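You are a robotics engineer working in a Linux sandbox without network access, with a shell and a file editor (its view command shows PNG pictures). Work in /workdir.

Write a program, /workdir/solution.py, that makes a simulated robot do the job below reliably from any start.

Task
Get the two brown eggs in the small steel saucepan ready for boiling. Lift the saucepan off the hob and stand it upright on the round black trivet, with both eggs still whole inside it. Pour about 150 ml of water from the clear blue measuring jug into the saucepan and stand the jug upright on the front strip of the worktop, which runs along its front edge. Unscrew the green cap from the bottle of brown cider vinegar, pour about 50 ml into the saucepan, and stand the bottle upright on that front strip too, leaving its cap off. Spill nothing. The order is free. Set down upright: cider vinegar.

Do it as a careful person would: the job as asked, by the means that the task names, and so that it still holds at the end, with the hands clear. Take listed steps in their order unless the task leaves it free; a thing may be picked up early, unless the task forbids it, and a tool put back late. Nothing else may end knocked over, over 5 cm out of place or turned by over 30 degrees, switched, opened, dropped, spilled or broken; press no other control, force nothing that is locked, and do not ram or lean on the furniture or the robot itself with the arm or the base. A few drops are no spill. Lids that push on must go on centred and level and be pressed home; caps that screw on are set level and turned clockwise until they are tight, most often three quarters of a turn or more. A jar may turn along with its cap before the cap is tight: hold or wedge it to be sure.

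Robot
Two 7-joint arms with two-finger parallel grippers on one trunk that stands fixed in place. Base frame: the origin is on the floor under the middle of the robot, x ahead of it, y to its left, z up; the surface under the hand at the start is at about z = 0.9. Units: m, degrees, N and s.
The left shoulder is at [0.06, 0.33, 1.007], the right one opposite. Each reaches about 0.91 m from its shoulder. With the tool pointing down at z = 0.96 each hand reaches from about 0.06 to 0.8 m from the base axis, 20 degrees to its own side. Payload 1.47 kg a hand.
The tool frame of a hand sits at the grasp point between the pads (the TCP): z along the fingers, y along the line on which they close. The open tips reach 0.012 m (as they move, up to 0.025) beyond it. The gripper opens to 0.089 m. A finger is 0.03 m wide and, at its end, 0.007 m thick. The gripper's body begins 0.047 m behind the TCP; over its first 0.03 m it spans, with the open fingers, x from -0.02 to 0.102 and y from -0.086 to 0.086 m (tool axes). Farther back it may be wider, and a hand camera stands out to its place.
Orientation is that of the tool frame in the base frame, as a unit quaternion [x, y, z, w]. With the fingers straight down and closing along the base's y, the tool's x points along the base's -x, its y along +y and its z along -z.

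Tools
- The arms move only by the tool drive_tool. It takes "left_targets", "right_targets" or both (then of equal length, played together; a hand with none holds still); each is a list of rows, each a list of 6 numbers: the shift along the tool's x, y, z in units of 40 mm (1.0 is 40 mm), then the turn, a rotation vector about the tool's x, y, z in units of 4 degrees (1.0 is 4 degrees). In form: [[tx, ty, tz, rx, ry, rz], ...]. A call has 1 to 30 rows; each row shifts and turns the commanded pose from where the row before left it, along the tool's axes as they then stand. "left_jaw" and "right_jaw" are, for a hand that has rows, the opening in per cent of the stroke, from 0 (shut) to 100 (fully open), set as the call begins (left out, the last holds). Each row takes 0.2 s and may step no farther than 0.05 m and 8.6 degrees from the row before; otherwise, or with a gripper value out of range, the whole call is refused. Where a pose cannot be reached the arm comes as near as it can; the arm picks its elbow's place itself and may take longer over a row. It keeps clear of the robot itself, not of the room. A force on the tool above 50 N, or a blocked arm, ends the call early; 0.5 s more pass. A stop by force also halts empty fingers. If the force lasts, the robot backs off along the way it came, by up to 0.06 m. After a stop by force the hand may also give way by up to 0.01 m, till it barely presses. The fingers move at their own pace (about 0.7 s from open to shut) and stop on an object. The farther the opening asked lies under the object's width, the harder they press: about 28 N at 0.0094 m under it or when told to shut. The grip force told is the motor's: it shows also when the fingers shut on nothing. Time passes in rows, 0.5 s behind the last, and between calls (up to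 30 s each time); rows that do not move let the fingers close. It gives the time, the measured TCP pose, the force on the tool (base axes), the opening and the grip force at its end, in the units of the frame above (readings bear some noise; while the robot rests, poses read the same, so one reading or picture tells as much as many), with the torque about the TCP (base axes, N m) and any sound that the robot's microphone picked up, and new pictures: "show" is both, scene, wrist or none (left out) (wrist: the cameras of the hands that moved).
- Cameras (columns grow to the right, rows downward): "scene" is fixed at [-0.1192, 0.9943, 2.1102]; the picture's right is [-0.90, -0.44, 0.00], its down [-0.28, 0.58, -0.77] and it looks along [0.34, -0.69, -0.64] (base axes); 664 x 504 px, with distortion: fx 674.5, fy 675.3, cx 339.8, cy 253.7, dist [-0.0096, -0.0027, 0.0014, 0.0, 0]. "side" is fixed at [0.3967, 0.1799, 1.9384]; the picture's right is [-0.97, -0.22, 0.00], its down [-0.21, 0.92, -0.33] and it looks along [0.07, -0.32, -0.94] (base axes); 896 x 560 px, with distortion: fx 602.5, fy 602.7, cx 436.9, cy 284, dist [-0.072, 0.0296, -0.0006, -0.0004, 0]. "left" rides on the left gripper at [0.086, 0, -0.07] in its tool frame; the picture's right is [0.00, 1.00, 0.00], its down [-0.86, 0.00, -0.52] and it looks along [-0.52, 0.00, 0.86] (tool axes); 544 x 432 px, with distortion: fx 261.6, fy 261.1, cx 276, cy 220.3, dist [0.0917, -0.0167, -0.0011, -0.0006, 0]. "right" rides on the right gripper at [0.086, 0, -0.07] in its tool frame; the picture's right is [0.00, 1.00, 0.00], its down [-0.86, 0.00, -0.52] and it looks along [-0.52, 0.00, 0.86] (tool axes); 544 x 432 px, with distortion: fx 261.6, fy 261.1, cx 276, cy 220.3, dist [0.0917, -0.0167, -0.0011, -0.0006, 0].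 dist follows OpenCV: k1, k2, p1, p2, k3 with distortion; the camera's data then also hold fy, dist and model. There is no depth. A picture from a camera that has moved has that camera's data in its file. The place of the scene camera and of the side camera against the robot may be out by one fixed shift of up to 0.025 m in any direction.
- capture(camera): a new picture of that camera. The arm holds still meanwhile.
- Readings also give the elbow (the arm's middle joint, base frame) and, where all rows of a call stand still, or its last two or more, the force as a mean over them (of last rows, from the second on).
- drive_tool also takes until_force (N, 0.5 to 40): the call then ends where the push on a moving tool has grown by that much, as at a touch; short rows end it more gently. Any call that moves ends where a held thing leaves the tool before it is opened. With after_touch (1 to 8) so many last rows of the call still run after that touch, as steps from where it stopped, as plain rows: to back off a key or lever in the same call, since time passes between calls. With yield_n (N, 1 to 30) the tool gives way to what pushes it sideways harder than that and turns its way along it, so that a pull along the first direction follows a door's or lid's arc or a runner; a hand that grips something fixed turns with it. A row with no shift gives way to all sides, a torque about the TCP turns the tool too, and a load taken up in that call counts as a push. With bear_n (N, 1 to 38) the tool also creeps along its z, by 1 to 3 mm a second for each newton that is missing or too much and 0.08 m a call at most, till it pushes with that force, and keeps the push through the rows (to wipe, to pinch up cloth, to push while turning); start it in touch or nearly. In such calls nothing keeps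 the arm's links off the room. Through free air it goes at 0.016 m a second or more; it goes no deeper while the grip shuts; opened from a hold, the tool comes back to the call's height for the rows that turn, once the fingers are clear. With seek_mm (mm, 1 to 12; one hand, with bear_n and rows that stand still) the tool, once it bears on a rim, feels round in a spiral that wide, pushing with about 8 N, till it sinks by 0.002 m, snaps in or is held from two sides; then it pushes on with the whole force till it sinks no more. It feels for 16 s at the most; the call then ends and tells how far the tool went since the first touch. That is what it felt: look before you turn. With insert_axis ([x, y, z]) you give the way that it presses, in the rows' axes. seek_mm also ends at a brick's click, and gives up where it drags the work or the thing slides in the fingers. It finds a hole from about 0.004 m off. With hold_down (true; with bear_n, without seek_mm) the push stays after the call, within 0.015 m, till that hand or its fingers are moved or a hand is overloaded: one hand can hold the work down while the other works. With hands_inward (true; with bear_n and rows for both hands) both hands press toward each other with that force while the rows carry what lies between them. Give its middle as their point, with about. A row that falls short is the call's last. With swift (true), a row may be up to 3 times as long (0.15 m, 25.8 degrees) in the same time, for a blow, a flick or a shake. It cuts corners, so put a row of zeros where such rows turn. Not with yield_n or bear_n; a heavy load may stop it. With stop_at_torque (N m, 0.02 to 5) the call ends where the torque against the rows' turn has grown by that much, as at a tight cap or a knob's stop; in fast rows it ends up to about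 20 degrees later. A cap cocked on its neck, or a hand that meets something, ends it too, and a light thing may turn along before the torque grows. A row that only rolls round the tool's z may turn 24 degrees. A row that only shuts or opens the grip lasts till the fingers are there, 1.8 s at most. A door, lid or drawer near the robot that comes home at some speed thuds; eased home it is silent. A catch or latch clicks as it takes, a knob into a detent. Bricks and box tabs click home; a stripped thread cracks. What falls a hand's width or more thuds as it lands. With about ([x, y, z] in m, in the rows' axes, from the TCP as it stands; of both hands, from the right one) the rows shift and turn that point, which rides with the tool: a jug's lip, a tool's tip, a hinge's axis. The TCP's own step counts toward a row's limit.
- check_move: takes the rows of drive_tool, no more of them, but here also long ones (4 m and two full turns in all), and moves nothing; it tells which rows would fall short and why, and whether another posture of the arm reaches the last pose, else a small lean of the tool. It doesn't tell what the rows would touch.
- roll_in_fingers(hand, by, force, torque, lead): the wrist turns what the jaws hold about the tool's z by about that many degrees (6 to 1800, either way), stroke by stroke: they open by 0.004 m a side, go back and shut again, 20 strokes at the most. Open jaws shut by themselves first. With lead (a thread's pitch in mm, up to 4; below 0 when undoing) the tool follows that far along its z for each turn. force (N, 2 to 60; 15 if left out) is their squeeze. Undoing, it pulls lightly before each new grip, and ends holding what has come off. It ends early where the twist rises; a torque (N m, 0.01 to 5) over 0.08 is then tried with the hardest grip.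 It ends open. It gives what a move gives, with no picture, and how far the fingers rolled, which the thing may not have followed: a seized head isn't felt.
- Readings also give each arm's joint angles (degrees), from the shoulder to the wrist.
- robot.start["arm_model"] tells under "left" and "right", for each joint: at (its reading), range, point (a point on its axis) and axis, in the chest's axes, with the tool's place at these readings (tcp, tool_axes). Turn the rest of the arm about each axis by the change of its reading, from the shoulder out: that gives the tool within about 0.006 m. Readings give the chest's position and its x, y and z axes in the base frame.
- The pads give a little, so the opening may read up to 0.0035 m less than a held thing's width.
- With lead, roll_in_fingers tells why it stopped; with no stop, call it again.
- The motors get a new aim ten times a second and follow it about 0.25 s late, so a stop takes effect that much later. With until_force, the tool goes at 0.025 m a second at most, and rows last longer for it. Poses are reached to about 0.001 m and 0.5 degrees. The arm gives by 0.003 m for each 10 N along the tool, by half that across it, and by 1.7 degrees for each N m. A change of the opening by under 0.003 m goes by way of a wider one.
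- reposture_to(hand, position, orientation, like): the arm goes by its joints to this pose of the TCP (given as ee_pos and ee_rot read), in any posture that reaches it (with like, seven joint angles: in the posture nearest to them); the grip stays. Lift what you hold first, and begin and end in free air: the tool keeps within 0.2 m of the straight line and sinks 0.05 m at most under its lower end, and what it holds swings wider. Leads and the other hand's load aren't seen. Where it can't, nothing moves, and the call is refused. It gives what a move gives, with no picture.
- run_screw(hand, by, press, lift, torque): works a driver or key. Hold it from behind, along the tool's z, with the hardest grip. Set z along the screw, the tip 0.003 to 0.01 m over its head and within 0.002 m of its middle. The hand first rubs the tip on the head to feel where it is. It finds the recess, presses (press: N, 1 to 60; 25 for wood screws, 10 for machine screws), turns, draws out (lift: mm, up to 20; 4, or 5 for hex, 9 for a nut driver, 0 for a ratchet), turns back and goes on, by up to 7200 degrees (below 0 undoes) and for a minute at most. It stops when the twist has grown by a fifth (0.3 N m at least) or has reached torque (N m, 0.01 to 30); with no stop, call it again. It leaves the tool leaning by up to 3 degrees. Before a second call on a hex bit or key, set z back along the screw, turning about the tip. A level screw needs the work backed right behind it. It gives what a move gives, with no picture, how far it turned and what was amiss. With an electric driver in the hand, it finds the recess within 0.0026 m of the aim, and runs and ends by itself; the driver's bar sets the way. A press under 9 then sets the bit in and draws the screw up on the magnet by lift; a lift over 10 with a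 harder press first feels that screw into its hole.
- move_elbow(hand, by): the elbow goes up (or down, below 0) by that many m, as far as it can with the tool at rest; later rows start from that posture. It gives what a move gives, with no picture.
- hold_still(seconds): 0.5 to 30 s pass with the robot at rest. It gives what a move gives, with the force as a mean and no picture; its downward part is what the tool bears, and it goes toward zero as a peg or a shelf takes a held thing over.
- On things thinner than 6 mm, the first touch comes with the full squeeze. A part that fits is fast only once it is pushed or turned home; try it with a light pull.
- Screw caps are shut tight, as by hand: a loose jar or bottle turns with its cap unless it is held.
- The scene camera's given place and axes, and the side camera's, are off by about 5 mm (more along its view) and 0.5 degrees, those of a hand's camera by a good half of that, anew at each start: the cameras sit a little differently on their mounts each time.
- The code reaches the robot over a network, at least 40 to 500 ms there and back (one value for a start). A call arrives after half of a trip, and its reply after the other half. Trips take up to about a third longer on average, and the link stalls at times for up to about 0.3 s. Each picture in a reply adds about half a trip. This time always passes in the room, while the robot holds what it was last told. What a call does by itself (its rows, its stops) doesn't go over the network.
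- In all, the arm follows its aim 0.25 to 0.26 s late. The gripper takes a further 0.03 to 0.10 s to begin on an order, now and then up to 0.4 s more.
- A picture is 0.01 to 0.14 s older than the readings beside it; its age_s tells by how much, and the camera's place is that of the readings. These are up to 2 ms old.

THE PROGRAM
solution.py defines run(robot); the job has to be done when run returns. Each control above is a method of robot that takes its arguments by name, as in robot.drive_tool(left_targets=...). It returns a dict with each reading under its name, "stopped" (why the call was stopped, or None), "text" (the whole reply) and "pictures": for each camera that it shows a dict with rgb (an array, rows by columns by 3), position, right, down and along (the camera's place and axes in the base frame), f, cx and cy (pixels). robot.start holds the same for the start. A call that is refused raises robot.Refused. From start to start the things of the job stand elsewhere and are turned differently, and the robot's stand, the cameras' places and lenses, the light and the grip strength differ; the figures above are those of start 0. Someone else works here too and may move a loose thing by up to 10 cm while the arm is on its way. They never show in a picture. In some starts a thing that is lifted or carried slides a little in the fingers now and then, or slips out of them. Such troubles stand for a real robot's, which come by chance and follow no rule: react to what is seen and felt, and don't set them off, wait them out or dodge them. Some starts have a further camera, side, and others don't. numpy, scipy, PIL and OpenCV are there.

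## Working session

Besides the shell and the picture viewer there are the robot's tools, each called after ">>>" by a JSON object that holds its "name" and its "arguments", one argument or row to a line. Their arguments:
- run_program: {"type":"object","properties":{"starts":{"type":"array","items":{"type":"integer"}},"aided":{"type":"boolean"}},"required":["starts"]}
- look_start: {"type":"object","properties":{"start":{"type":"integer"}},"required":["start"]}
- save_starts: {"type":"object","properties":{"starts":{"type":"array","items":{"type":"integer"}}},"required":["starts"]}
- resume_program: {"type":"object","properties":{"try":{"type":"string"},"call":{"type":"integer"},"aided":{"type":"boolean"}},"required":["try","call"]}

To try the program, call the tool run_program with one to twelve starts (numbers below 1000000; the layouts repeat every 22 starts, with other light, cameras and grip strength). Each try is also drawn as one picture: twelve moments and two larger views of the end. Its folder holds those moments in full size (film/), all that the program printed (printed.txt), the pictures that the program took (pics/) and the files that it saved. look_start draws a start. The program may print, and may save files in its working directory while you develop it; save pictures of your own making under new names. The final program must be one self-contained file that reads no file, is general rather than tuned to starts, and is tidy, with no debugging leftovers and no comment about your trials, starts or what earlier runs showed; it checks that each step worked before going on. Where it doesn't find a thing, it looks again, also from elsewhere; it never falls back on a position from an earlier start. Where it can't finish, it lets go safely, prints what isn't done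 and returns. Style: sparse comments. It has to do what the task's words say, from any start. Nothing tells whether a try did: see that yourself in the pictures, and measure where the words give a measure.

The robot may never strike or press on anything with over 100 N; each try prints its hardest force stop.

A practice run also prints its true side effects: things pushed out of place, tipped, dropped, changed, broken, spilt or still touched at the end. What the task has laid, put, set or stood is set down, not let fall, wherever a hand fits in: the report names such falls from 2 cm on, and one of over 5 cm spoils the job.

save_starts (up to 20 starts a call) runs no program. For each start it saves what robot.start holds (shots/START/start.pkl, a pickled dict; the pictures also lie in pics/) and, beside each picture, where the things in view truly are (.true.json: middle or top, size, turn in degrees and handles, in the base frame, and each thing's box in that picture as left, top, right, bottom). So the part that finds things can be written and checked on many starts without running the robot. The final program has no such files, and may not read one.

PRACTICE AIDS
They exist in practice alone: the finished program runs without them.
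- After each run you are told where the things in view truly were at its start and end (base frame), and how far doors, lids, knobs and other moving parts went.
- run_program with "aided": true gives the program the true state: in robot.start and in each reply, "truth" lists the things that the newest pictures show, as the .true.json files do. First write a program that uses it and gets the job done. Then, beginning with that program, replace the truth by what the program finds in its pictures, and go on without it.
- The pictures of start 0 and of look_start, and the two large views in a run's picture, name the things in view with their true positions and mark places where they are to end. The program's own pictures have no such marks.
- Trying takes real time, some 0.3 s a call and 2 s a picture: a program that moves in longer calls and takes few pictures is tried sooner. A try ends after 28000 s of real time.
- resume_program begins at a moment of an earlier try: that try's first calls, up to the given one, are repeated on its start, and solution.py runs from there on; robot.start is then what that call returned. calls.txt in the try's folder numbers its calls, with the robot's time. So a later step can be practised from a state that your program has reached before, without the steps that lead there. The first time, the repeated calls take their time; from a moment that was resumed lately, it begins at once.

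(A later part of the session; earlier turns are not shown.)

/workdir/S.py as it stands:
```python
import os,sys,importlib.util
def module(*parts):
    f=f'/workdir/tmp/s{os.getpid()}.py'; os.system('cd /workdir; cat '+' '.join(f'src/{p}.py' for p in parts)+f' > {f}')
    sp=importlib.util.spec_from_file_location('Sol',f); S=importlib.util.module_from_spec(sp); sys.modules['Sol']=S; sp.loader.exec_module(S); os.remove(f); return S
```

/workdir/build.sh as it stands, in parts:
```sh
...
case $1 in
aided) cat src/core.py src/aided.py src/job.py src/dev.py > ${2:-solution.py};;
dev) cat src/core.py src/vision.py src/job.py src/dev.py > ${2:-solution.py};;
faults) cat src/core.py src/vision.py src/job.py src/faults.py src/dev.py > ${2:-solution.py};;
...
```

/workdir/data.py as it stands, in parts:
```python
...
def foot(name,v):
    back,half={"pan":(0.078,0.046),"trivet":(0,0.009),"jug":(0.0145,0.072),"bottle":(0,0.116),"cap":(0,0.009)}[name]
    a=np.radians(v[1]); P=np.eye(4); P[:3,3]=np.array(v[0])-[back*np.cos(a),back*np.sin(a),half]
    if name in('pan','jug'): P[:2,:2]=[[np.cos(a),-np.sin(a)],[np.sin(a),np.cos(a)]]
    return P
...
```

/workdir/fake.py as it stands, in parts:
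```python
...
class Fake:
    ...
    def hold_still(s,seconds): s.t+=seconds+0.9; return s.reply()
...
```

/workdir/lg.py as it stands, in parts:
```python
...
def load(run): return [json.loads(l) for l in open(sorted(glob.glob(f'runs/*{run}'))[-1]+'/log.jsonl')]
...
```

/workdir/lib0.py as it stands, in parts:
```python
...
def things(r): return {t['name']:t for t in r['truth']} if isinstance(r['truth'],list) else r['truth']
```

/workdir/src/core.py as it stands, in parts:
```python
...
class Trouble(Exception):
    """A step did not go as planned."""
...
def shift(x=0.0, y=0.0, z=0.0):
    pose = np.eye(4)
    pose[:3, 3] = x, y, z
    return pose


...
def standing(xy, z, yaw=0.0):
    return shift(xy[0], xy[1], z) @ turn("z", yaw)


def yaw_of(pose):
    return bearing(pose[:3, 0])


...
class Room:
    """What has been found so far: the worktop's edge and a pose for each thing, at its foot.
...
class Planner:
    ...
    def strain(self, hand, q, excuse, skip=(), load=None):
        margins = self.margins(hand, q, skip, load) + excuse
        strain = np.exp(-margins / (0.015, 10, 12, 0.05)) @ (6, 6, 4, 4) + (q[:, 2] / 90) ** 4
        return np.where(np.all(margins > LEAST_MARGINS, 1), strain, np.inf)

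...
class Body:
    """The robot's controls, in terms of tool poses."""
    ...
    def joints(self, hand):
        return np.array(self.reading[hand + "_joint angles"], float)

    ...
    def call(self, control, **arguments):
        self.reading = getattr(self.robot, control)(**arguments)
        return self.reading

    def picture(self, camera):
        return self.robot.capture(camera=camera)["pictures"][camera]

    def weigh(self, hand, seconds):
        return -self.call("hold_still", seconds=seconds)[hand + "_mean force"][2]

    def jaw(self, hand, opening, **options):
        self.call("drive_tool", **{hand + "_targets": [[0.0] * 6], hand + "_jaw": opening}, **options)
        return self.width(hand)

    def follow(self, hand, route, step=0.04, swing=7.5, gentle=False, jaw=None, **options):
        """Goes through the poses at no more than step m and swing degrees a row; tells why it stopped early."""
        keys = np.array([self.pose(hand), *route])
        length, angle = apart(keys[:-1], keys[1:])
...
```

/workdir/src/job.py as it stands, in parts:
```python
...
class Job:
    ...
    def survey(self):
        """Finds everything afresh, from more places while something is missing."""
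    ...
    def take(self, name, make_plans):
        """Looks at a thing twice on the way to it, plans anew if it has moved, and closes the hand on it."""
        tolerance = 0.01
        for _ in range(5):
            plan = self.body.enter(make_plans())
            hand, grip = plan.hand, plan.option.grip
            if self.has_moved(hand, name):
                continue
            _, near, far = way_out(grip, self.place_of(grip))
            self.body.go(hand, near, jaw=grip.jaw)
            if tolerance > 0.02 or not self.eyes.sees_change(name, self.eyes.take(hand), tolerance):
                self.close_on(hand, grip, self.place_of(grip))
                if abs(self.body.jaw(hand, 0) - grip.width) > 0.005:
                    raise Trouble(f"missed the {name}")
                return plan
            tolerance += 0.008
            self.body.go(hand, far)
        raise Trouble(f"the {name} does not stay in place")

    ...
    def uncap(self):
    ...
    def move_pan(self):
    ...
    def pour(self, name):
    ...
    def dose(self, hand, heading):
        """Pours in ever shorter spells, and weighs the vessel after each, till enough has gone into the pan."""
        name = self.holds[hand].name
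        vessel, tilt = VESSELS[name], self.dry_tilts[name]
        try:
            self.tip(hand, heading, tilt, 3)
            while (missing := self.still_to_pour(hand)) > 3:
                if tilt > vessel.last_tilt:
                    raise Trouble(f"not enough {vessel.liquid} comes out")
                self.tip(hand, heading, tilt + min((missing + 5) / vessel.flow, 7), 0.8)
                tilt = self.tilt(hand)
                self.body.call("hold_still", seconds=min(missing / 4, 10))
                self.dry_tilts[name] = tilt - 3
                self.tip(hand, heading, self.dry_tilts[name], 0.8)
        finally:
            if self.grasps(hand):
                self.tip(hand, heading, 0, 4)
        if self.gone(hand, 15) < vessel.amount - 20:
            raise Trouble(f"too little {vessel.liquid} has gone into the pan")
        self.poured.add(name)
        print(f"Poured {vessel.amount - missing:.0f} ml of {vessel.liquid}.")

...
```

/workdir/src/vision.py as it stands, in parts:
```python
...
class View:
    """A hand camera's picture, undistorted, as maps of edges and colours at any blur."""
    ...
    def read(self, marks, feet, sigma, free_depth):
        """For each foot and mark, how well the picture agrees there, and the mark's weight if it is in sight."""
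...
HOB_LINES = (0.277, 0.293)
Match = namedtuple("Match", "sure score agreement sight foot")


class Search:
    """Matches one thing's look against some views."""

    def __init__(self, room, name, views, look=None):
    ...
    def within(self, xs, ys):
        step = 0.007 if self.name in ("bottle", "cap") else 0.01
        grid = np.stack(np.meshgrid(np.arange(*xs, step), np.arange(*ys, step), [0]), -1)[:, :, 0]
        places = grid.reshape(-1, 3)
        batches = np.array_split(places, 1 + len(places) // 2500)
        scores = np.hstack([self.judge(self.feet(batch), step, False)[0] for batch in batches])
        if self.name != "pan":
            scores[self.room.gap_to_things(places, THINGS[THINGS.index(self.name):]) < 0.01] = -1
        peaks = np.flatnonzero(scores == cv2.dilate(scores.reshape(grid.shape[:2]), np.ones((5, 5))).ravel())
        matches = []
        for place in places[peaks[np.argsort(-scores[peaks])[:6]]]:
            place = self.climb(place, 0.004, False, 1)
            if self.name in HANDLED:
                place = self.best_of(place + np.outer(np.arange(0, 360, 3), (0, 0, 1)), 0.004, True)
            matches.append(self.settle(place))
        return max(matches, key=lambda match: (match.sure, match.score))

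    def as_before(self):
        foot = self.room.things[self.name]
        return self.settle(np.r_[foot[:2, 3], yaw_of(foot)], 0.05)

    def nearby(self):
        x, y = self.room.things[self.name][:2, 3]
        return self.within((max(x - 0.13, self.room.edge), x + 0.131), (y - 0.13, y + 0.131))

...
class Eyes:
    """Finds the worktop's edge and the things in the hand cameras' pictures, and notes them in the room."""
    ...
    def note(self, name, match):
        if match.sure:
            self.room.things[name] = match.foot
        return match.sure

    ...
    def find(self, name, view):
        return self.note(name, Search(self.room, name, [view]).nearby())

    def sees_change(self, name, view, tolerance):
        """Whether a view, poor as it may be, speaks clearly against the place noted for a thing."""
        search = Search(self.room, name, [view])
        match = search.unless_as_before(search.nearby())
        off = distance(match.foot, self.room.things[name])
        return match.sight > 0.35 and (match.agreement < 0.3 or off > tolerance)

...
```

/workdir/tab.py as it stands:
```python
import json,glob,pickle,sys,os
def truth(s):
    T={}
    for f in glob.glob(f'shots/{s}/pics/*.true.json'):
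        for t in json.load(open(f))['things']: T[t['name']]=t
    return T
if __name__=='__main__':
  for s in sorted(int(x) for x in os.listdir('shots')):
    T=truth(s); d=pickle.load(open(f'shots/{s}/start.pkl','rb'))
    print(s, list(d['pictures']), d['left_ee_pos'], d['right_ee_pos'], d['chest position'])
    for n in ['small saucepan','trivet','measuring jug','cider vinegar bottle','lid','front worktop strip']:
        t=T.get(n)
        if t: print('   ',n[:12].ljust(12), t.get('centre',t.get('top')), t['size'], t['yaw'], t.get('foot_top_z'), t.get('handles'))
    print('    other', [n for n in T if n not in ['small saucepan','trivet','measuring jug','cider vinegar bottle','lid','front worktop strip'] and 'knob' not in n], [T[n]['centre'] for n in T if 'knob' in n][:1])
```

View /workdir/runs/011_start668/film.png

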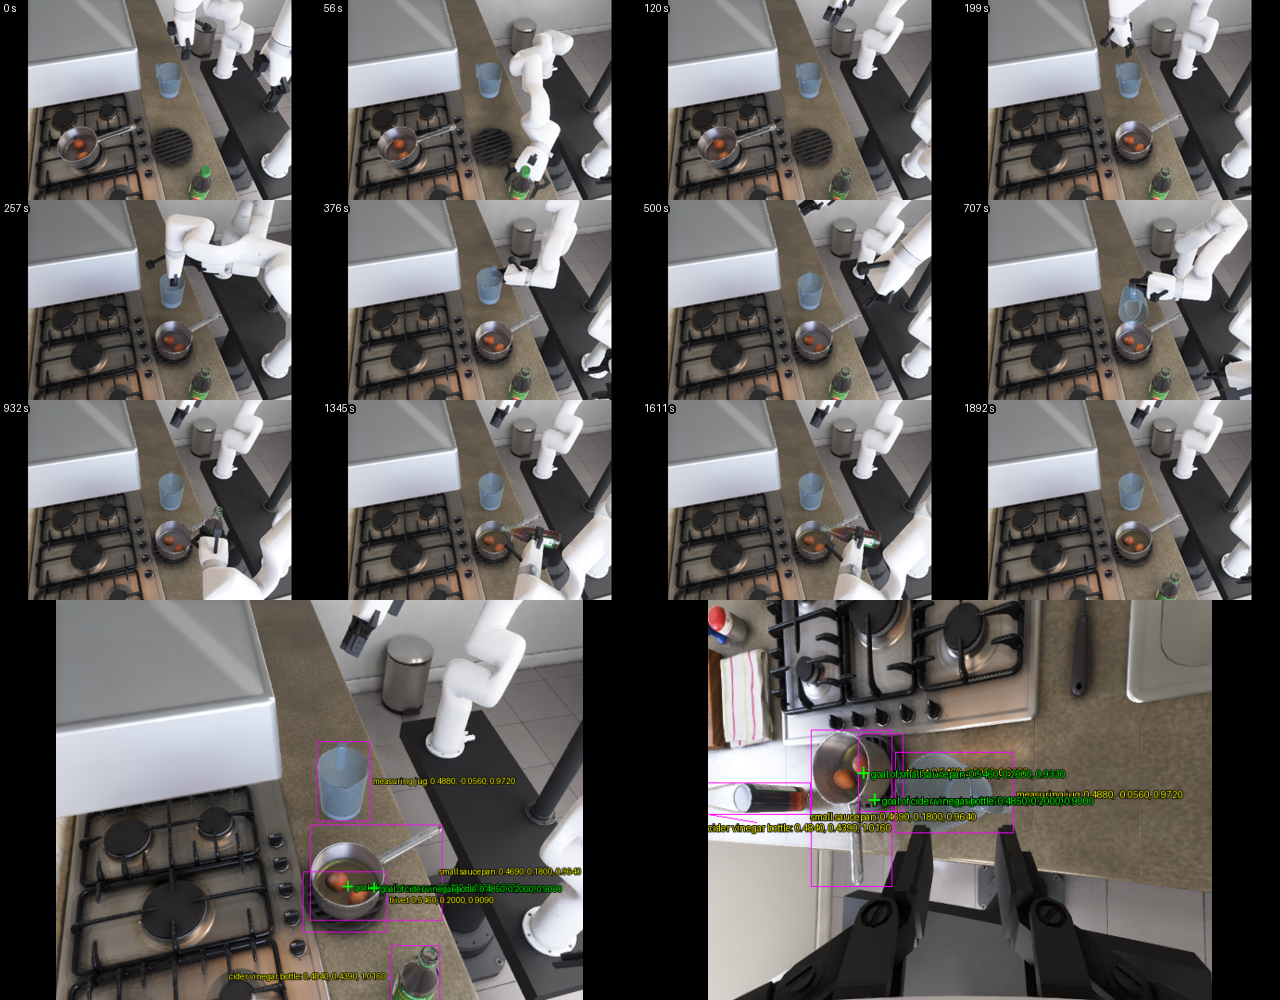

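```bash
cd /workdir && export OMP_NUM_THREADS=1 OPENBLAS_NUM_THREADS=1; cat runs/011_start668/pics/093_right.json; echo; cat > t668.py <<'E'
import json,glob,numpy as np,cv2
from PIL import Image
from S import module; S=module('core','vision','job')
np.set_printoptions(precision=3,suppress=True)
room=S.Room(); room.edge=.355; room.capped=False
room.things=dict(trivet=S.standing((.546,.2),.9),pan=S.standing((.545,.199),.918,194),bottle=S.standing((.505,.414),.9),jug=S.standing((.48,-.09),.9,-90))
ims=[]
for n in('077','079','093','098','100','103','106','108','110','122','124','140'):
    f=glob.glob(f'runs/011_start668/pics/{n}_*.png')[0]; p=json.load(open(f[:-3]+'json')); p['rgb']=np.array(Image.open(f))[...,:3]
    v=S.View(p); m=S.Search(room,'jug',[v]).nearby()
    print(n,f[-9:-4],np.array(p['position']),'along',np.array(p['along']),'->',m.sure,m.foot[:2,3],round(S.yaw_of(m.foot)),'agree %.2f sight %.2f'%(m.agreement,m.sight))
    im=p['rgb'].copy(); cv2.putText(im,n,(5,25),0,.9,(255,255,0),2); ims.append(cv2.resize(im,(408,324)))
Image.fromarray(np.vstack([np.hstack(ims[i:i+4]) for i in(0,4,8)])).save('v/m668.png')
E
python t668.py
```

```text
{"position": [0.5281, -0.1488, 1.2066], "right": [-0.4976, -0.8632, -0.0862], "down": [-0.7596, 0.3856, 0.5238], "along": [-0.4188, 0.326, -0.8475], "f": 261.6, "cx": 276.0, "cy": 220.3, "fy": 261.1, "dist": [0.0917, -0.0167, -0.0011, -0.0006, 0], "model": "radial", "age_s": 0.055}
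077 right [ 0.587 -0.132  1.207] along [-0.49  -0.188 -0.852] -> True [ 0.483 -0.115] -64 agree 0.97 sight 1.00
079 right [ 0.598 -0.158  1.148] along [-0.492 -0.159 -0.856] -> True [ 0.483 -0.116] -63 agree 0.86 sight 0.90
093 right [ 0.528 -0.149  1.207] along [-0.419  0.326 -0.848] -> True [ 0.488 -0.053] -124 agree 0.88 sight 1.00
098 right [ 0.332 -0.065  1.217] along [ 0.627 -0.415 -0.659] -> True [ 0.485 -0.051] -120 agree 0.61 sight 1.00
100 right [ 0.336 -0.062  1.077] along [ 0.617 -0.432 -0.658] -> True [ 0.501 -0.059] -124 agree 0.57 sight 0.77
103 right [ 0.336 -0.06   1.216] along [ 0.616 -0.437 -0.656] -> True [ 0.487 -0.053] -121 agree 0.51 sight 1.00
106 _left [0.587 0.003 1.207] along [-0.518  0.006 -0.856] -> True [ 0.483 -0.049] -123 agree 0.74 sight 1.00
108 right [ 0.449 -0.259  1.392] along [-0.004  0.002 -1.   ] -> True [ 0.488 -0.049] -123 agree 0.84 sight 1.00
110 right [ 0.462 -0.262  1.401] along [ 0.4   -0.001 -0.917] -> True [ 0.487 -0.047] -123 agree 0.61 sight 1.00
122 right [ 0.332 -0.068  1.218] along [ 0.642 -0.386 -0.663] -> True [ 0.489 -0.054] -124 agree 0.52 sight 1.00
124 _left [0.588 0.004 1.208] along [-0.524 -0.006 -0.851] -> True [ 0.482 -0.05 ] -123 agree 0.75 sight 1.00
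140 right [ 0.331 -0.065  1.217] along [ 0.649 -0.379 -0.66 ] -> True [ 0.49  -0.054] -125 agree 0.56 sight 1.00
```

View /workdir/v/m668.png

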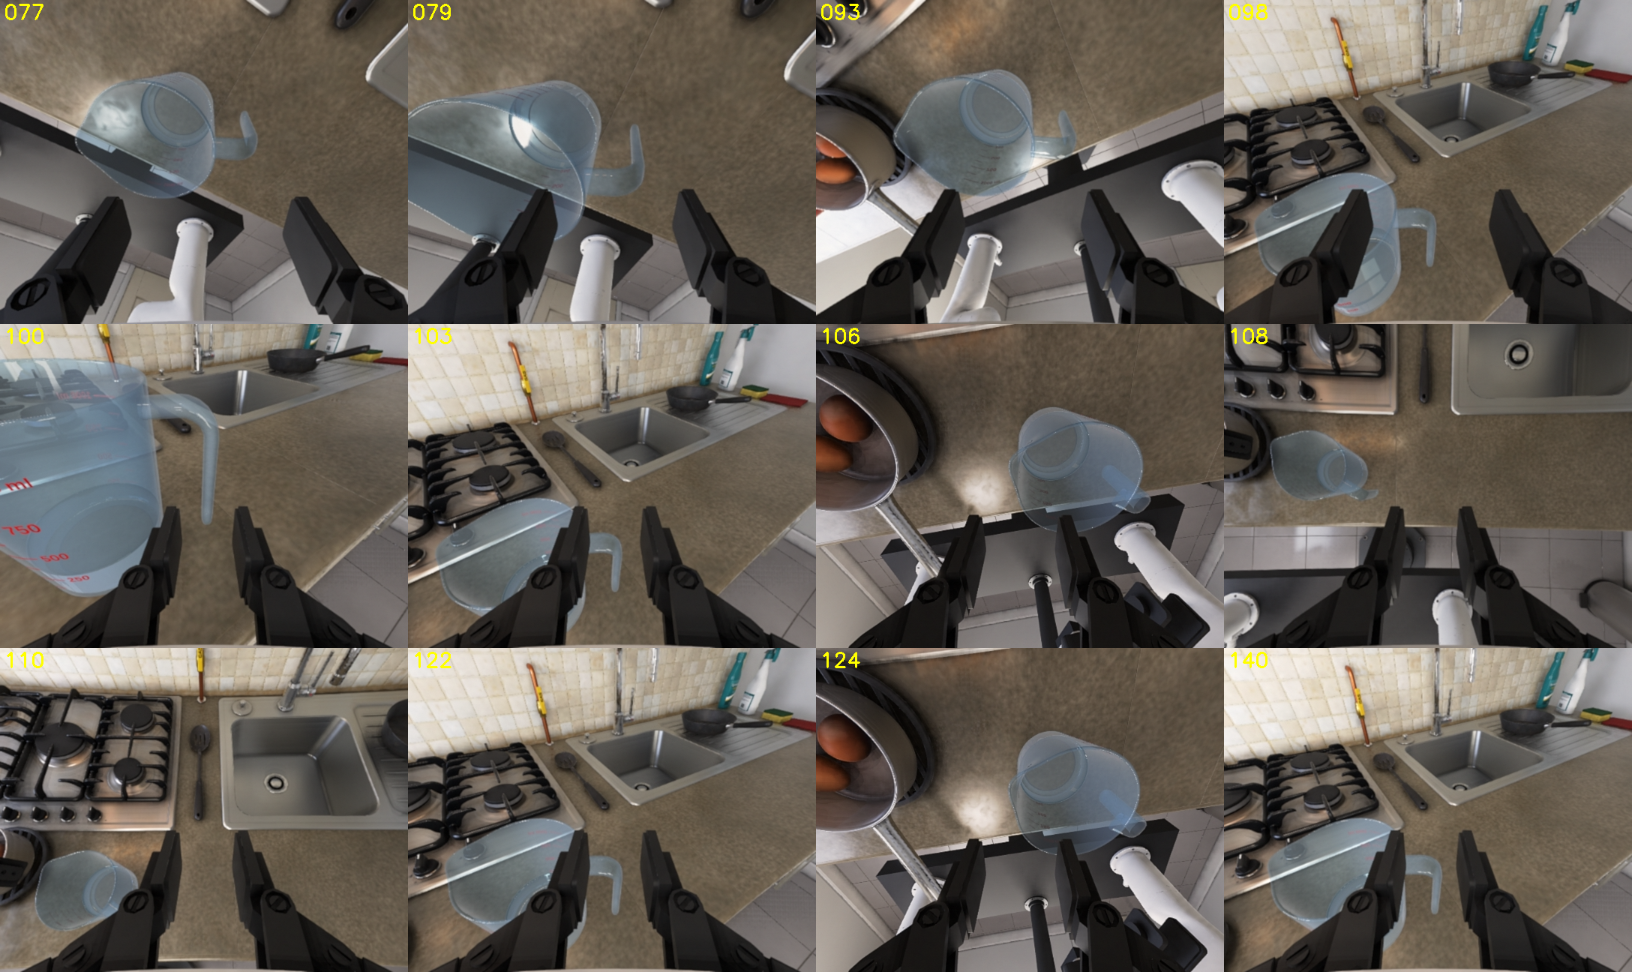

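```bash
cd /workdir && export OMP_NUM_THREADS=1 OPENBLAS_NUM_THREADS=1; cat > t668.py <<'E'
import json,glob,numpy as np,cv2
from PIL import Image
from S import module; S=module('core','vision','job')
np.set_printoptions(precision=3,suppress=True)
C=np.eye(4); C[:3,:3]=np.transpose([[0,1,0],[-.857,0,-.515],[-.515,0,.857]]); C[:3,3]=.086,0,-.07
class B:
    def __init__(s,f,w):
        s.p=json.load(open(f[:-3]+'json')); s.p['rgb']=np.array(Image.open(f))[...,:3]; s.w=w
        c=S.shift(*s.p['position']); c[:3,:3]=np.transpose([s.p['right'],s.p['down'],s.p['along']]); s.T=c@np.linalg.inv(C)
    picture=lambda s,h:s.p
    pose=lambda s,h:s.T
    width=lambda s,h:s.w
    spheres=lambda s,h:[]
if __name__=='__main__':
  room=S.Room(); room.edge=.355; room.capped=False
  room.things=dict(trivet=S.standing((.546,.2),.9),pan=S.standing((.545,.199),.918,194),bottle=S.standing((.505,.414),.9),jug=S.standing((.487,-.051),.9,-123))
  for n,w in(('098',.071),('100',.032),('103',.032),('122',.032),('140',.032),('142',.032),('197',.032),('199',.032)):
    b=B(glob.glob(f'runs/011_start668/pics/{n}_*.png')[0],w); v=S.Eyes(b,room).take('right'); se=S.Search(room,'jug',[v])
    print(n,*['%s %s %s %4.0f score %.2f agree %.2f sight %.2f |'%(k,m.sure,m.foot[:2,3],S.yaw_of(m.foot),m.score,m.agreement,m.sight) for k,m in(('near',se.nearby()),('before',se.as_before()))])
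E
python t668.py; cat tmp/rnd_*.txt | grep -c "jug36"; cat tmp/rnd_*.txt | grep -cE "jug(36|80) h-?[0-9]+ >None"; cat tmp/rnd_*.txt | awk '{for(i=1;i<=NF;i++) if($i=="cpu") print $(i+1)}' | sort -n | sed -n '1p;50p;90p;100p'
```

```text
098 near True [ 0.491 -0.054] -125 score 0.44 agree 0.76 sight 0.79 | before True [ 0.491 -0.054] -125 score 0.44 agree 0.76 sight 0.79 |
100 near True [ 0.499 -0.061] -123 score 0.27 agree 0.61 sight 0.64 | before True [ 0.499 -0.061] -123 score 0.27 agree 0.61 sight 0.64 |
103 near True [ 0.491 -0.054] -124 score 0.31 agree 0.78 sight 0.53 | before True [ 0.491 -0.054] -125 score 0.31 agree 0.78 sight 0.53 |
122 near True [ 0.492 -0.048]   90 score 0.17 agree 0.64 sight 0.38 | before True [ 0.491 -0.054] -125 score 0.30 agree 0.75 sight 0.55 |
140 near True [ 0.49  -0.055] -124 score 0.32 agree 0.73 sight 0.60 | before True [ 0.49  -0.055] -125 score 0.32 agree 0.73 sight 0.60 |
142 near True [ 0.502 -0.058] -122 score 0.25 agree 0.60 sight 0.64 | before True [ 0.502 -0.058] -122 score 0.25 agree 0.60 sight 0.64 |
197 near True [ 0.501 -0.045] -103 score 0.31 agree 0.77 sight 0.55 | before True [ 0.501 -0.047] -115 score 0.14 agree 0.46 sight 0.54 |
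199 near True [ 0.514 -0.046] -101 score 0.23 agree 0.56 sight 0.64 | before False [ 0.494 -0.046] -126 score 0.08 agree 0.34 sight 0.59 |
8
12
29
46
110
352
```

```bash
cd /workdir && export OMP_NUM_THREADS=1 OPENBLAS_NUM_THREADS=1
cat > tdbg4.py <<'E'
import sys,numpy as np
np.set_printoptions(precision=2,suppress=True,linewidth=200)
from S import module; S=module('core','aided','job')
from fake import Fake
n=int(sys.argv[1]); f=Fake(n%22,S,seed=n); job=S.Job(f); print(job.body.arms['right'].low,job.body.arms['right'].high)
call=job.body.call
def c(control,**k):
    r=call(control,**k)
    if control!='hold_still' and job.room.things and not job.room.capped and 'jug' in job.poured: print(control,job.body.joints('right').round(),job.body.pose('right')[:3,3])
    return r
job.body.call=c
job.survey(); job.uncap(); job.move_pan()
for k,p in job.room.things.items(): print(k,p[:3,3],round(S.yaw_of(p)))
job.pour('jug')
E
python tdbg4.py 1007 2>&1 | tail -22; grep -hoE "\[home [rl] \[[^]]*\]\]" tmp/rnd_*.txt | awk '{gsub(/[][]/," "); if ($5>60||$5<-60) print}' | sort | uniq -c | head -20
```

```text
[-175. -116. -175.   -3. -175.  -95. -175.] [175. 118. 175. 181. 175. 178. 175.]
trivet [0.3  0.16 0.9 ] 0
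pan [0.29 0.16 0.92] -150
jug [ 0.38 -0.12  0.9 ] -159
bottle [0.42 0.35 0.9 ] 0
cap [0.34 0.52 0.9 ] 0
Poured 150 ml of water.
drive_tool [ 127.   -9. -128.  127.   31.  118. -150.] [ 0.26 -0.2   1.01]
drive_tool [ 129.  -14. -128.  129.   28.  113. -150.] [ 0.26 -0.2   0.98]
drive_tool [ 129.  -14. -128.  129.   28.  113. -150.] [ 0.26 -0.2   0.98]
drive_tool [ 131.  -27. -132.  114.   22.  116. -145.] [ 0.32 -0.24  0.98]
drive_tool [ 126.  -15. -129.  104.   34.  135. -137.] [ 0.32 -0.24  1.12]
drive_tool [ 102.   56. -150.  108.   67.  106.  -21.] [ 0.44 -0.22  1.27]
move_elbow [ 174.   36. -172.  113.   24.   70.    7.] [ 0.44 -0.22  1.27]
      1  home r   101.   -7. -157.   68.   35.  101.  -41.  
      1  home r   104.  -17. -170.   53.   37.  112.  -47.  
      1  home r   177.   36. -174.  113.   22.   70.    8.  
      1  home r   34.  -2. -98.  75.  37. 106. -48.  
```

```bash
cd /workdir && export OMP_NUM_THREADS=1 OPENBLAS_NUM_THREADS=1; cp -r src tmp/src_v11 && python - <<'E'
def edit(p,*pairs):
    s=open(p).read()
    for a,b in pairs:
        assert s.count(a)==1,a
        s=s.replace(a,b)
    open(p,'w').write(s)
edit('src/core.py',
('''        self.reading = getattr(self.robot, control)(**arguments)
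        return self.reading
''','''        try:
            self.reading = getattr(self.robot, control)(**arguments)
        except self.robot.Refused as refusal:
            # The arm may have moved before the call ended.
            self.reading = self.robot.hold_still(seconds=0.5)
            raise Trouble(f"{control}: {refusal}") from refusal
        return self.reading

    def rest(self, seconds):
        """Gives the reading, or None if the rest was cut short."""
        try:
            return self.call("hold_still", seconds=seconds)
        except Trouble as trouble:
            print(trouble)
            return None
'''),
('''        return -self.call("hold_still", seconds=seconds)[hand + "_mean force"][2]
''','''        reading = self.rest(seconds) or self.call("hold_still", seconds=seconds)
        return -reading[hand + "_mean force"][2]
'''),
('''        strain = np.exp(-margins / (0.015, 10, 12, 0.05)) @ (6, 6, 4, 4) + (q[:, 2] / 90) ** 4
''','''        twist = (q[:, 2] / 90) ** 4 + np.maximum(np.abs(q[:, 2]) - 100, 0) / 5
        strain = np.exp(-margins / (0.015, 10, 12, 0.05)) @ (6, 6, 4, 4) + twist
'''))
edit('src/vision.py',
('''Match = namedtuple("Match", "sure score agreement sight foot")
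''','''Match = namedtuple("Match", "sure score agreement sight foot")


def best_match(matches):
    return max(matches, key=lambda match: (match.sure, match.score))
'''),
('''        return max(matches, key=lambda match: (match.sure, match.score))

    def as_before''','''        return best_match(matches)

    def as_before'''),
('''        return self.note(name, Search(self.room, name, [view]).nearby())
''','''        search = Search(self.room, name, [view])
        return self.note(name, best_match([search.nearby(), search.as_before()]))
'''))
edit('src/job.py',
('''                self.body.call("hold_still", seconds=min(missing / 4, 10))
''','''                self.body.rest(min(missing / 4, 10))
'''),
('tolerance = 0.01\n','tolerance = 0.014\n'),
('tolerance += 0.008','tolerance += 0.004'))
E
grep -hE "home r \[ ?(101|104|177| 34)\. +-?[0-9]+\. +-(157|170|174|98)" tmp/rnd_*.txt | cut -c1-4; cat tv4.py | head -40; cat data.py | head -50
```

```text
1084
1007
"""Eyes API tests: sees_change with and without moves; centre_on_cap"""
from tv import *
def setup2(d):
    room=S.Room(); room.edge=d['edge']; room.things=dict(d['things']); room.capped=d['capped']
    if d['capped']: room.things.pop('cap')
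    eyes=S.Eyes(S.Body(Still(d)),room); return eyes,eyes.take(d['hand'])
def one(i):
    d=D[i]; name=target(d); k=kind(d,i); eyes,v=setup2(d); room=eyes.room; true=d['things'][name]; rng=np.random.default_rng(i)
    belief=true
    if k=='near':
        e2,v2=setup2(D[i-1]); assert e2.find(name,v2); belief=e2.room.things[name]
    room.things[name]=belief; se=S.Search(room,name,[v]); m=se.unless_as_before(se.nearby()); still=(S.distance(m.foot,belief)*1000,m.agreement,m.sight)
    out=[]
    for r in (.018,.03,.06,.1):
        room.things[name]=S.shift(*(S.way(rng.uniform(0,360))*r))@belief@S.turn('z',rng.uniform(-20,20)*(name in S.HANDLED))
        ch=eyes.sees_change(name,v,.01 if k=='near' else .02); ok=eyes.find(name,v)
        out.append((ch,ok,err(name,room.things[name],true)[0]))
    return dict(i=i,key=name+('' if name!='bottle' else '-c' if d['capped'] else '-o')+' '+k,still=still,moved=out)
if __name__=='__main__':
    from multiprocessing import Pool
    idx=[i for i,d in enumerate(D) if target(d) and kind(d,i) in('near','watch') and not('watch' in d['stack'] and d['run'].startswith('006'))]
    R=Pool(2).map(one,idx)
    for k in sorted({r['key'] for r in R}):
        rs=[r for r in R if r['key']==k]; st=np.array([r['still'] for r in rs]); mv=np.array([r['moved'] for r in rs],float)
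        print(f'{k:14}',len(rs),'still d',np.sort(st[:,0])[[len(rs)//2,-3,-2,-1]].round(1),'agree',st[:,1].min().round(2),'sight',st[:,2].min().round(2),'| detected',mv[:,:,0].sum(0),'found',mv[:,:,1].sum(0),'bad',((mv[:,:,2]>15)*mv[:,:,1]).sum(0))
    for i,d in enumerate(D[:-1]):
        if d['stack'][-2:]==['uncap','take'] and D[i+1]['stack'][-2:]==['uncap','take'] and D[i+1]['hand']==d['hand']:
            eyes,v=setup2(d); v2=setup2(D[i+1])[1]; true=d['things']['cap']; room=eyes.room; room.things['bottle']=S.shift(.004,-.003)@room.things['bottle']
            ms=[S.Search(room,'bottle',[x],S.closure_look).as_before() for x in(v,v2)]; ok=eyes.centre_on_cap([v,v2])
            print(d['run'],ok,((room.things['bottle']-true)[:2,3]*1000).round(1),[(((m.foot-true)[:2,3]*1000).round(1).tolist(),round(m.agreement,2),round(m.sight,2)) for m in ms])
import glob,json,os,cv2,numpy as np
def picture(f):
    p={k:(np.array(v) if isinstance(v,list) else v) for k,v in json.load(open(f[:-4]+'.json')).items()}
    p['rgb']=cv2.imread(f)[...,::-1].copy(); return p
def looks(run):
    """(file, log entry) for each capture of a run"""
    d=sorted(glob.glob(f'runs/*{run}'))[-1] if not os.path.isdir(run) else run
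    L=[json.loads(l) for l in open(d+'/log.jsonl')]
    caps=[e for e in L if e.get('call')=='capture']
    fs=sorted((f for f in glob.glob(d+'/pics/*.png') if '/000_' not in f),key=lambda f:int(f.split('/')[-1].split('_')[0]))
    assert len(fs)==len(caps),(len(fs),len(caps))
    return list(zip(fs,caps))

import pickle
from scipy.spatial.transform import Rotation as _R
NAMES={"pan":"small saucepan","trivet":"trivet","jug":"measuring jug","bottle":"cider vinegar bottle","cap":"lid"}
def foot(name,v):
    back,half={"pan":(0.078,0.046),"trivet":(0,0.009),"jug":(0.0145,0.072),"bottle":(0,0.116),"cap":(0,0.009)}[name]
    a=np.radians(v[1]); P=np.eye(4); P[:3,3]=np.array(v[0])-[back*np.cos(a),back*np.sin(a),half]
    if name in('pan','jug'): P[:2,:2]=[[np.cos(a),-np.sin(a)],[np.sin(a),np.cos(a)]]
    return P
def dataset(*patterns):
    """one dict for each picture taken in aided runs"""
    out=[]
    for d in sorted(d for p in patterns for d in glob.glob(f'runs/{p}')):
        files=dict((e['n'],f) for f,e in looks(d)); last={}; things={}; tilt={}; edge=None; L=[json.loads(l) for l in open(d+'/log.jsonl')]
        for e in L:
            for k,v in e.get('truth',{}).items():
                if k=='front worktop strip': edge=v[0][0]-.13
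                for n,t in NAMES.items():
                    if k==t and n not in things: things[n]=foot(n,v); tilt[n]=v[2]
        for e in L:
            if 'reply' not in e: continue
            for n,t in NAMES.items():
                if t in e['truth']: things[n]=foot(n,e['truth'][t]); tilt[n]=e['truth'][t][2]
            if e['call']!='capture': last=e['reply']; continue
            out.append(dict(run=d.split('/')[-1],start=int(d.split('start')[-1]),file=files[e['n']],n=e['n'],hand=e['args']['camera'],stack=[s for s in e['stack'] if not s.startswith('_run')],reading=last,things=dict(things),tilt=dict(tilt),edge=edge,
                seen=[n for n,t in NAMES.items() if t in e['truth']],capped=bool(np.linalg.norm(things['cap'][:3,3]-things['bottle'][:3,3]-[0,0,.218])<.01)))
    return out
class Still:
    """stands in for the robot at the moment of a picture"""
    def __init__(s,d):
        s.start=dict(_start(d['start']%22)); s.start.update(d['reading']); s.d=d
    def capture(s,camera): return {'pictures':{camera:picture(s.d['file'])}}
_starts={}
def _start(n):
    if n not in _starts:
        _starts[n]=pickle.load(open(f'shots/{n}/start.pkl','rb')); _starts[n].pop('pictures')
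    return _starts[n]
```

```bash
cd /workdir; ls; md5sum solution.py tmp/final_v11.py; diff -u tmp/src_v11/core.py src/core.py; diff -u tmp/src_v11/vision.py src/vision.py; diff -u tmp/src_v11/job.py src/job.py; cat build.sh; cat par.sh; cat bg.sh
```

```text
S.py
bg.sh
build.sh
data.py
dist.py
exp.py
fake.py
flowfit.py
kin.py
lay.py
lg.py
lib0.py
mc.py
mc2.py
mc3.py
mkD.py
mont.py
par.sh
pics
pourlog.py
pourlog2.py
rp.py
rp2.py
runs
shots
slide.py
slides.py
solution.py
src
start0
t1.py
t2.py
t3.py
t4.py
t5.py
t6.py
t668.py
t7.py
t8.py
tab.py
tdbg.py
tdbg2.py
tdbg3.py
tdbg4.py
tf.py
tmp
tplan.py
treg.py
tstart.py
tsv.py
tv.py
tv1.py
tv2.py
tv3.py
tv4.py
v
vis.py
95fd6173ec1bfed5b2ae38ff6e059136  solution.py
95fd6173ec1bfed5b2ae38ff6e059136  tmp/final_v11.py
--- tmp/src_v11/core.py	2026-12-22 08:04:49.709924833 +0000
+++ src/core.py	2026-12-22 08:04:49.763325939 +0000
@@ -297,7 +297,8 @@
 
     def strain(self, hand, q, excuse, skip=(), load=None):
         margins = self.margins(hand, q, skip, load) + excuse
-        strain = np.exp(-margins / (0.015, 10, 12, 0.05)) @ (6, 6, 4, 4) + (q[:, 2] / 90) ** 4
+        twist = (q[:, 2] / 90) ** 4 + np.maximum(np.abs(q[:, 2]) - 100, 0) / 5
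+        strain = np.exp(-margins / (0.015, 10, 12, 0.05)) @ (6, 6, 4, 4) + twist
         return np.where(np.all(margins > LEAST_MARGINS, 1), strain, np.inf)
 
     def lead_ins(self, hand, poses):
@@ -393,14 +394,28 @@
         return self.reading[hand + "_grip_width"]
 
     def call(self, control, **arguments):
-        self.reading = getattr(self.robot, control)(**arguments)
+        try:
+            self.reading = getattr(self.robot, control)(**arguments)
+        except self.robot.Refused as refusal:
+            # The arm may have moved before the call ended.
+            self.reading = self.robot.hold_still(seconds=0.5)
+            raise Trouble(f"{control}: {refusal}") from refusal
         return self.reading
 
+    def rest(self, seconds):
+        """Gives the reading, or None if the rest was cut short."""
+        try:
+            return self.call("hold_still", seconds=seconds)
+        except Trouble as trouble:
+            print(trouble)
+            return None
+
     def picture(self, camera):
         return self.robot.capture(camera=camera)["pictures"][camera]
 
     def weigh(self, hand, seconds):
-        return -self.call("hold_still", seconds=seconds)[hand + "_mean force"][2]
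+        reading = self.rest(seconds) or self.call("hold_still", seconds=seconds)
+        return -reading[hand + "_mean force"][2]
 
     def jaw(self, hand, opening, **options):
         self.call("drive_tool", **{hand + "_targets": [[0.0] * 6], hand + "_jaw": opening}, **options)
--- tmp/src_v11/vision.py	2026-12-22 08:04:49.712279251 +0000
+++ src/vision.py	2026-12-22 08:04:49.764318915 +0000
@@ -210,6 +210,10 @@
 Match = namedtuple("Match", "sure score agreement sight foot")
 
 
+def best_match(matches):
+    return max(matches, key=lambda match: (match.sure, match.score))
+
+
 class Search:
     """Matches one thing's look against some views."""
 
@@ -282,7 +286,7 @@
             if self.name in HANDLED:
                 place = self.best_of(place + np.outer(np.arange(0, 360, 3), (0, 0, 1)), 0.004, True)
             matches.append(self.settle(place))
-        return max(matches, key=lambda match: (match.sure, match.score))
+        return best_match(matches)
 
     def as_before(self):
         foot = self.room.things[self.name]
@@ -365,7 +369,8 @@
         return [name for name in missing if name != "cap"]
 
     def find(self, name, view):
-        return self.note(name, Search(self.room, name, [view]).nearby())
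+        search = Search(self.room, name, [view])
+        return self.note(name, best_match([search.nearby(), search.as_before()]))
 
     def sees_change(self, name, view, tolerance):
         """Whether a view, poor as it may be, speaks clearly against the place noted for a thing."""
--- tmp/src_v11/job.py	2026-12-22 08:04:49.712349700 +0000
+++ src/job.py	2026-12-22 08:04:49.765224960 +0000
@@ -165,7 +165,7 @@
 
     def take(self, name, make_plans):
         """Looks at a thing twice on the way to it, plans anew if it has moved, and closes the hand on it."""
-        tolerance = 0.01
+        tolerance = 0.014
         for _ in range(5):
             plan = self.body.enter(make_plans())
             hand, grip = plan.hand, plan.option.grip
@@ -178,7 +178,7 @@
                 if abs(self.body.jaw(hand, 0) - grip.width) > 0.005:
                     raise Trouble(f"missed the {name}")
                 return plan
-            tolerance += 0.008
+            tolerance += 0.004
             self.body.go(hand, far)
         raise Trouble(f"the {name} does not stay in place")
 
@@ -442,7 +442,7 @@
                     raise Trouble(f"not enough {vessel.liquid} comes out")
                 self.tip(hand, heading, tilt + min((missing + 5) / vessel.flow, 7), 0.8)
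                 tilt = self.tilt(hand)
-                self.body.call("hold_still", seconds=min(missing / 4, 10))
+                self.body.rest(min(missing / 4, 10))
                 self.dry_tilts[name] = tilt - 3
                 self.tip(hand, heading, self.dry_tilts[name], 0.8)
         finally:
#!/bin/sh
cd /workdir
case $1 in
aided) cat src/core.py src/aided.py src/job.py src/dev.py > ${2:-solution.py};;
dev) cat src/core.py src/vision.py src/job.py src/dev.py > ${2:-solution.py};;
faults) cat src/core.py src/vision.py src/job.py src/faults.py src/dev.py > ${2:-solution.py};;
final) cat src/core.py src/vision.py src/job.py > ${2:-solution.py};;
esac
#!/bin/sh
# par.sh script args... : split args over two processes
export OMP_NUM_THREADS=1 OPENBLAS_NUM_THREADS=1
s=$1; shift; a=""; b=""; i=0
for x in "$@"; do if [ $((i%2)) = 0 ]; then a="$a $x"; else b="$b $x"; fi; i=$((i+1)); done
python3 $s $a > tmp/a.txt 2>&1 &
python3 $s $b > tmp/b.txt 2>&1; wait; cat tmp/a.txt tmp/b.txt
#!/bin/sh
cd /workdir; export OMP_NUM_THREADS=1 OPENBLAS_NUM_THREADS=1
python3 tplan.py $(seq $1 2 $2) > tmp/rnd_$1.txt 2>&1 &
python3 tplan.py $(seq $(($1+1)) 2 $2) > tmp/rnd_$(($1+1)).txt 2>&1
```

```bash
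cd /workdir; wc -l src/*.py
```

```text
   45 src/aided.py
  472 src/core.py
   59 src/dev.py
   28 src/fast.py
   94 src/faults.py
  556 src/job.py
  391 src/vision.py
 1645 total
```

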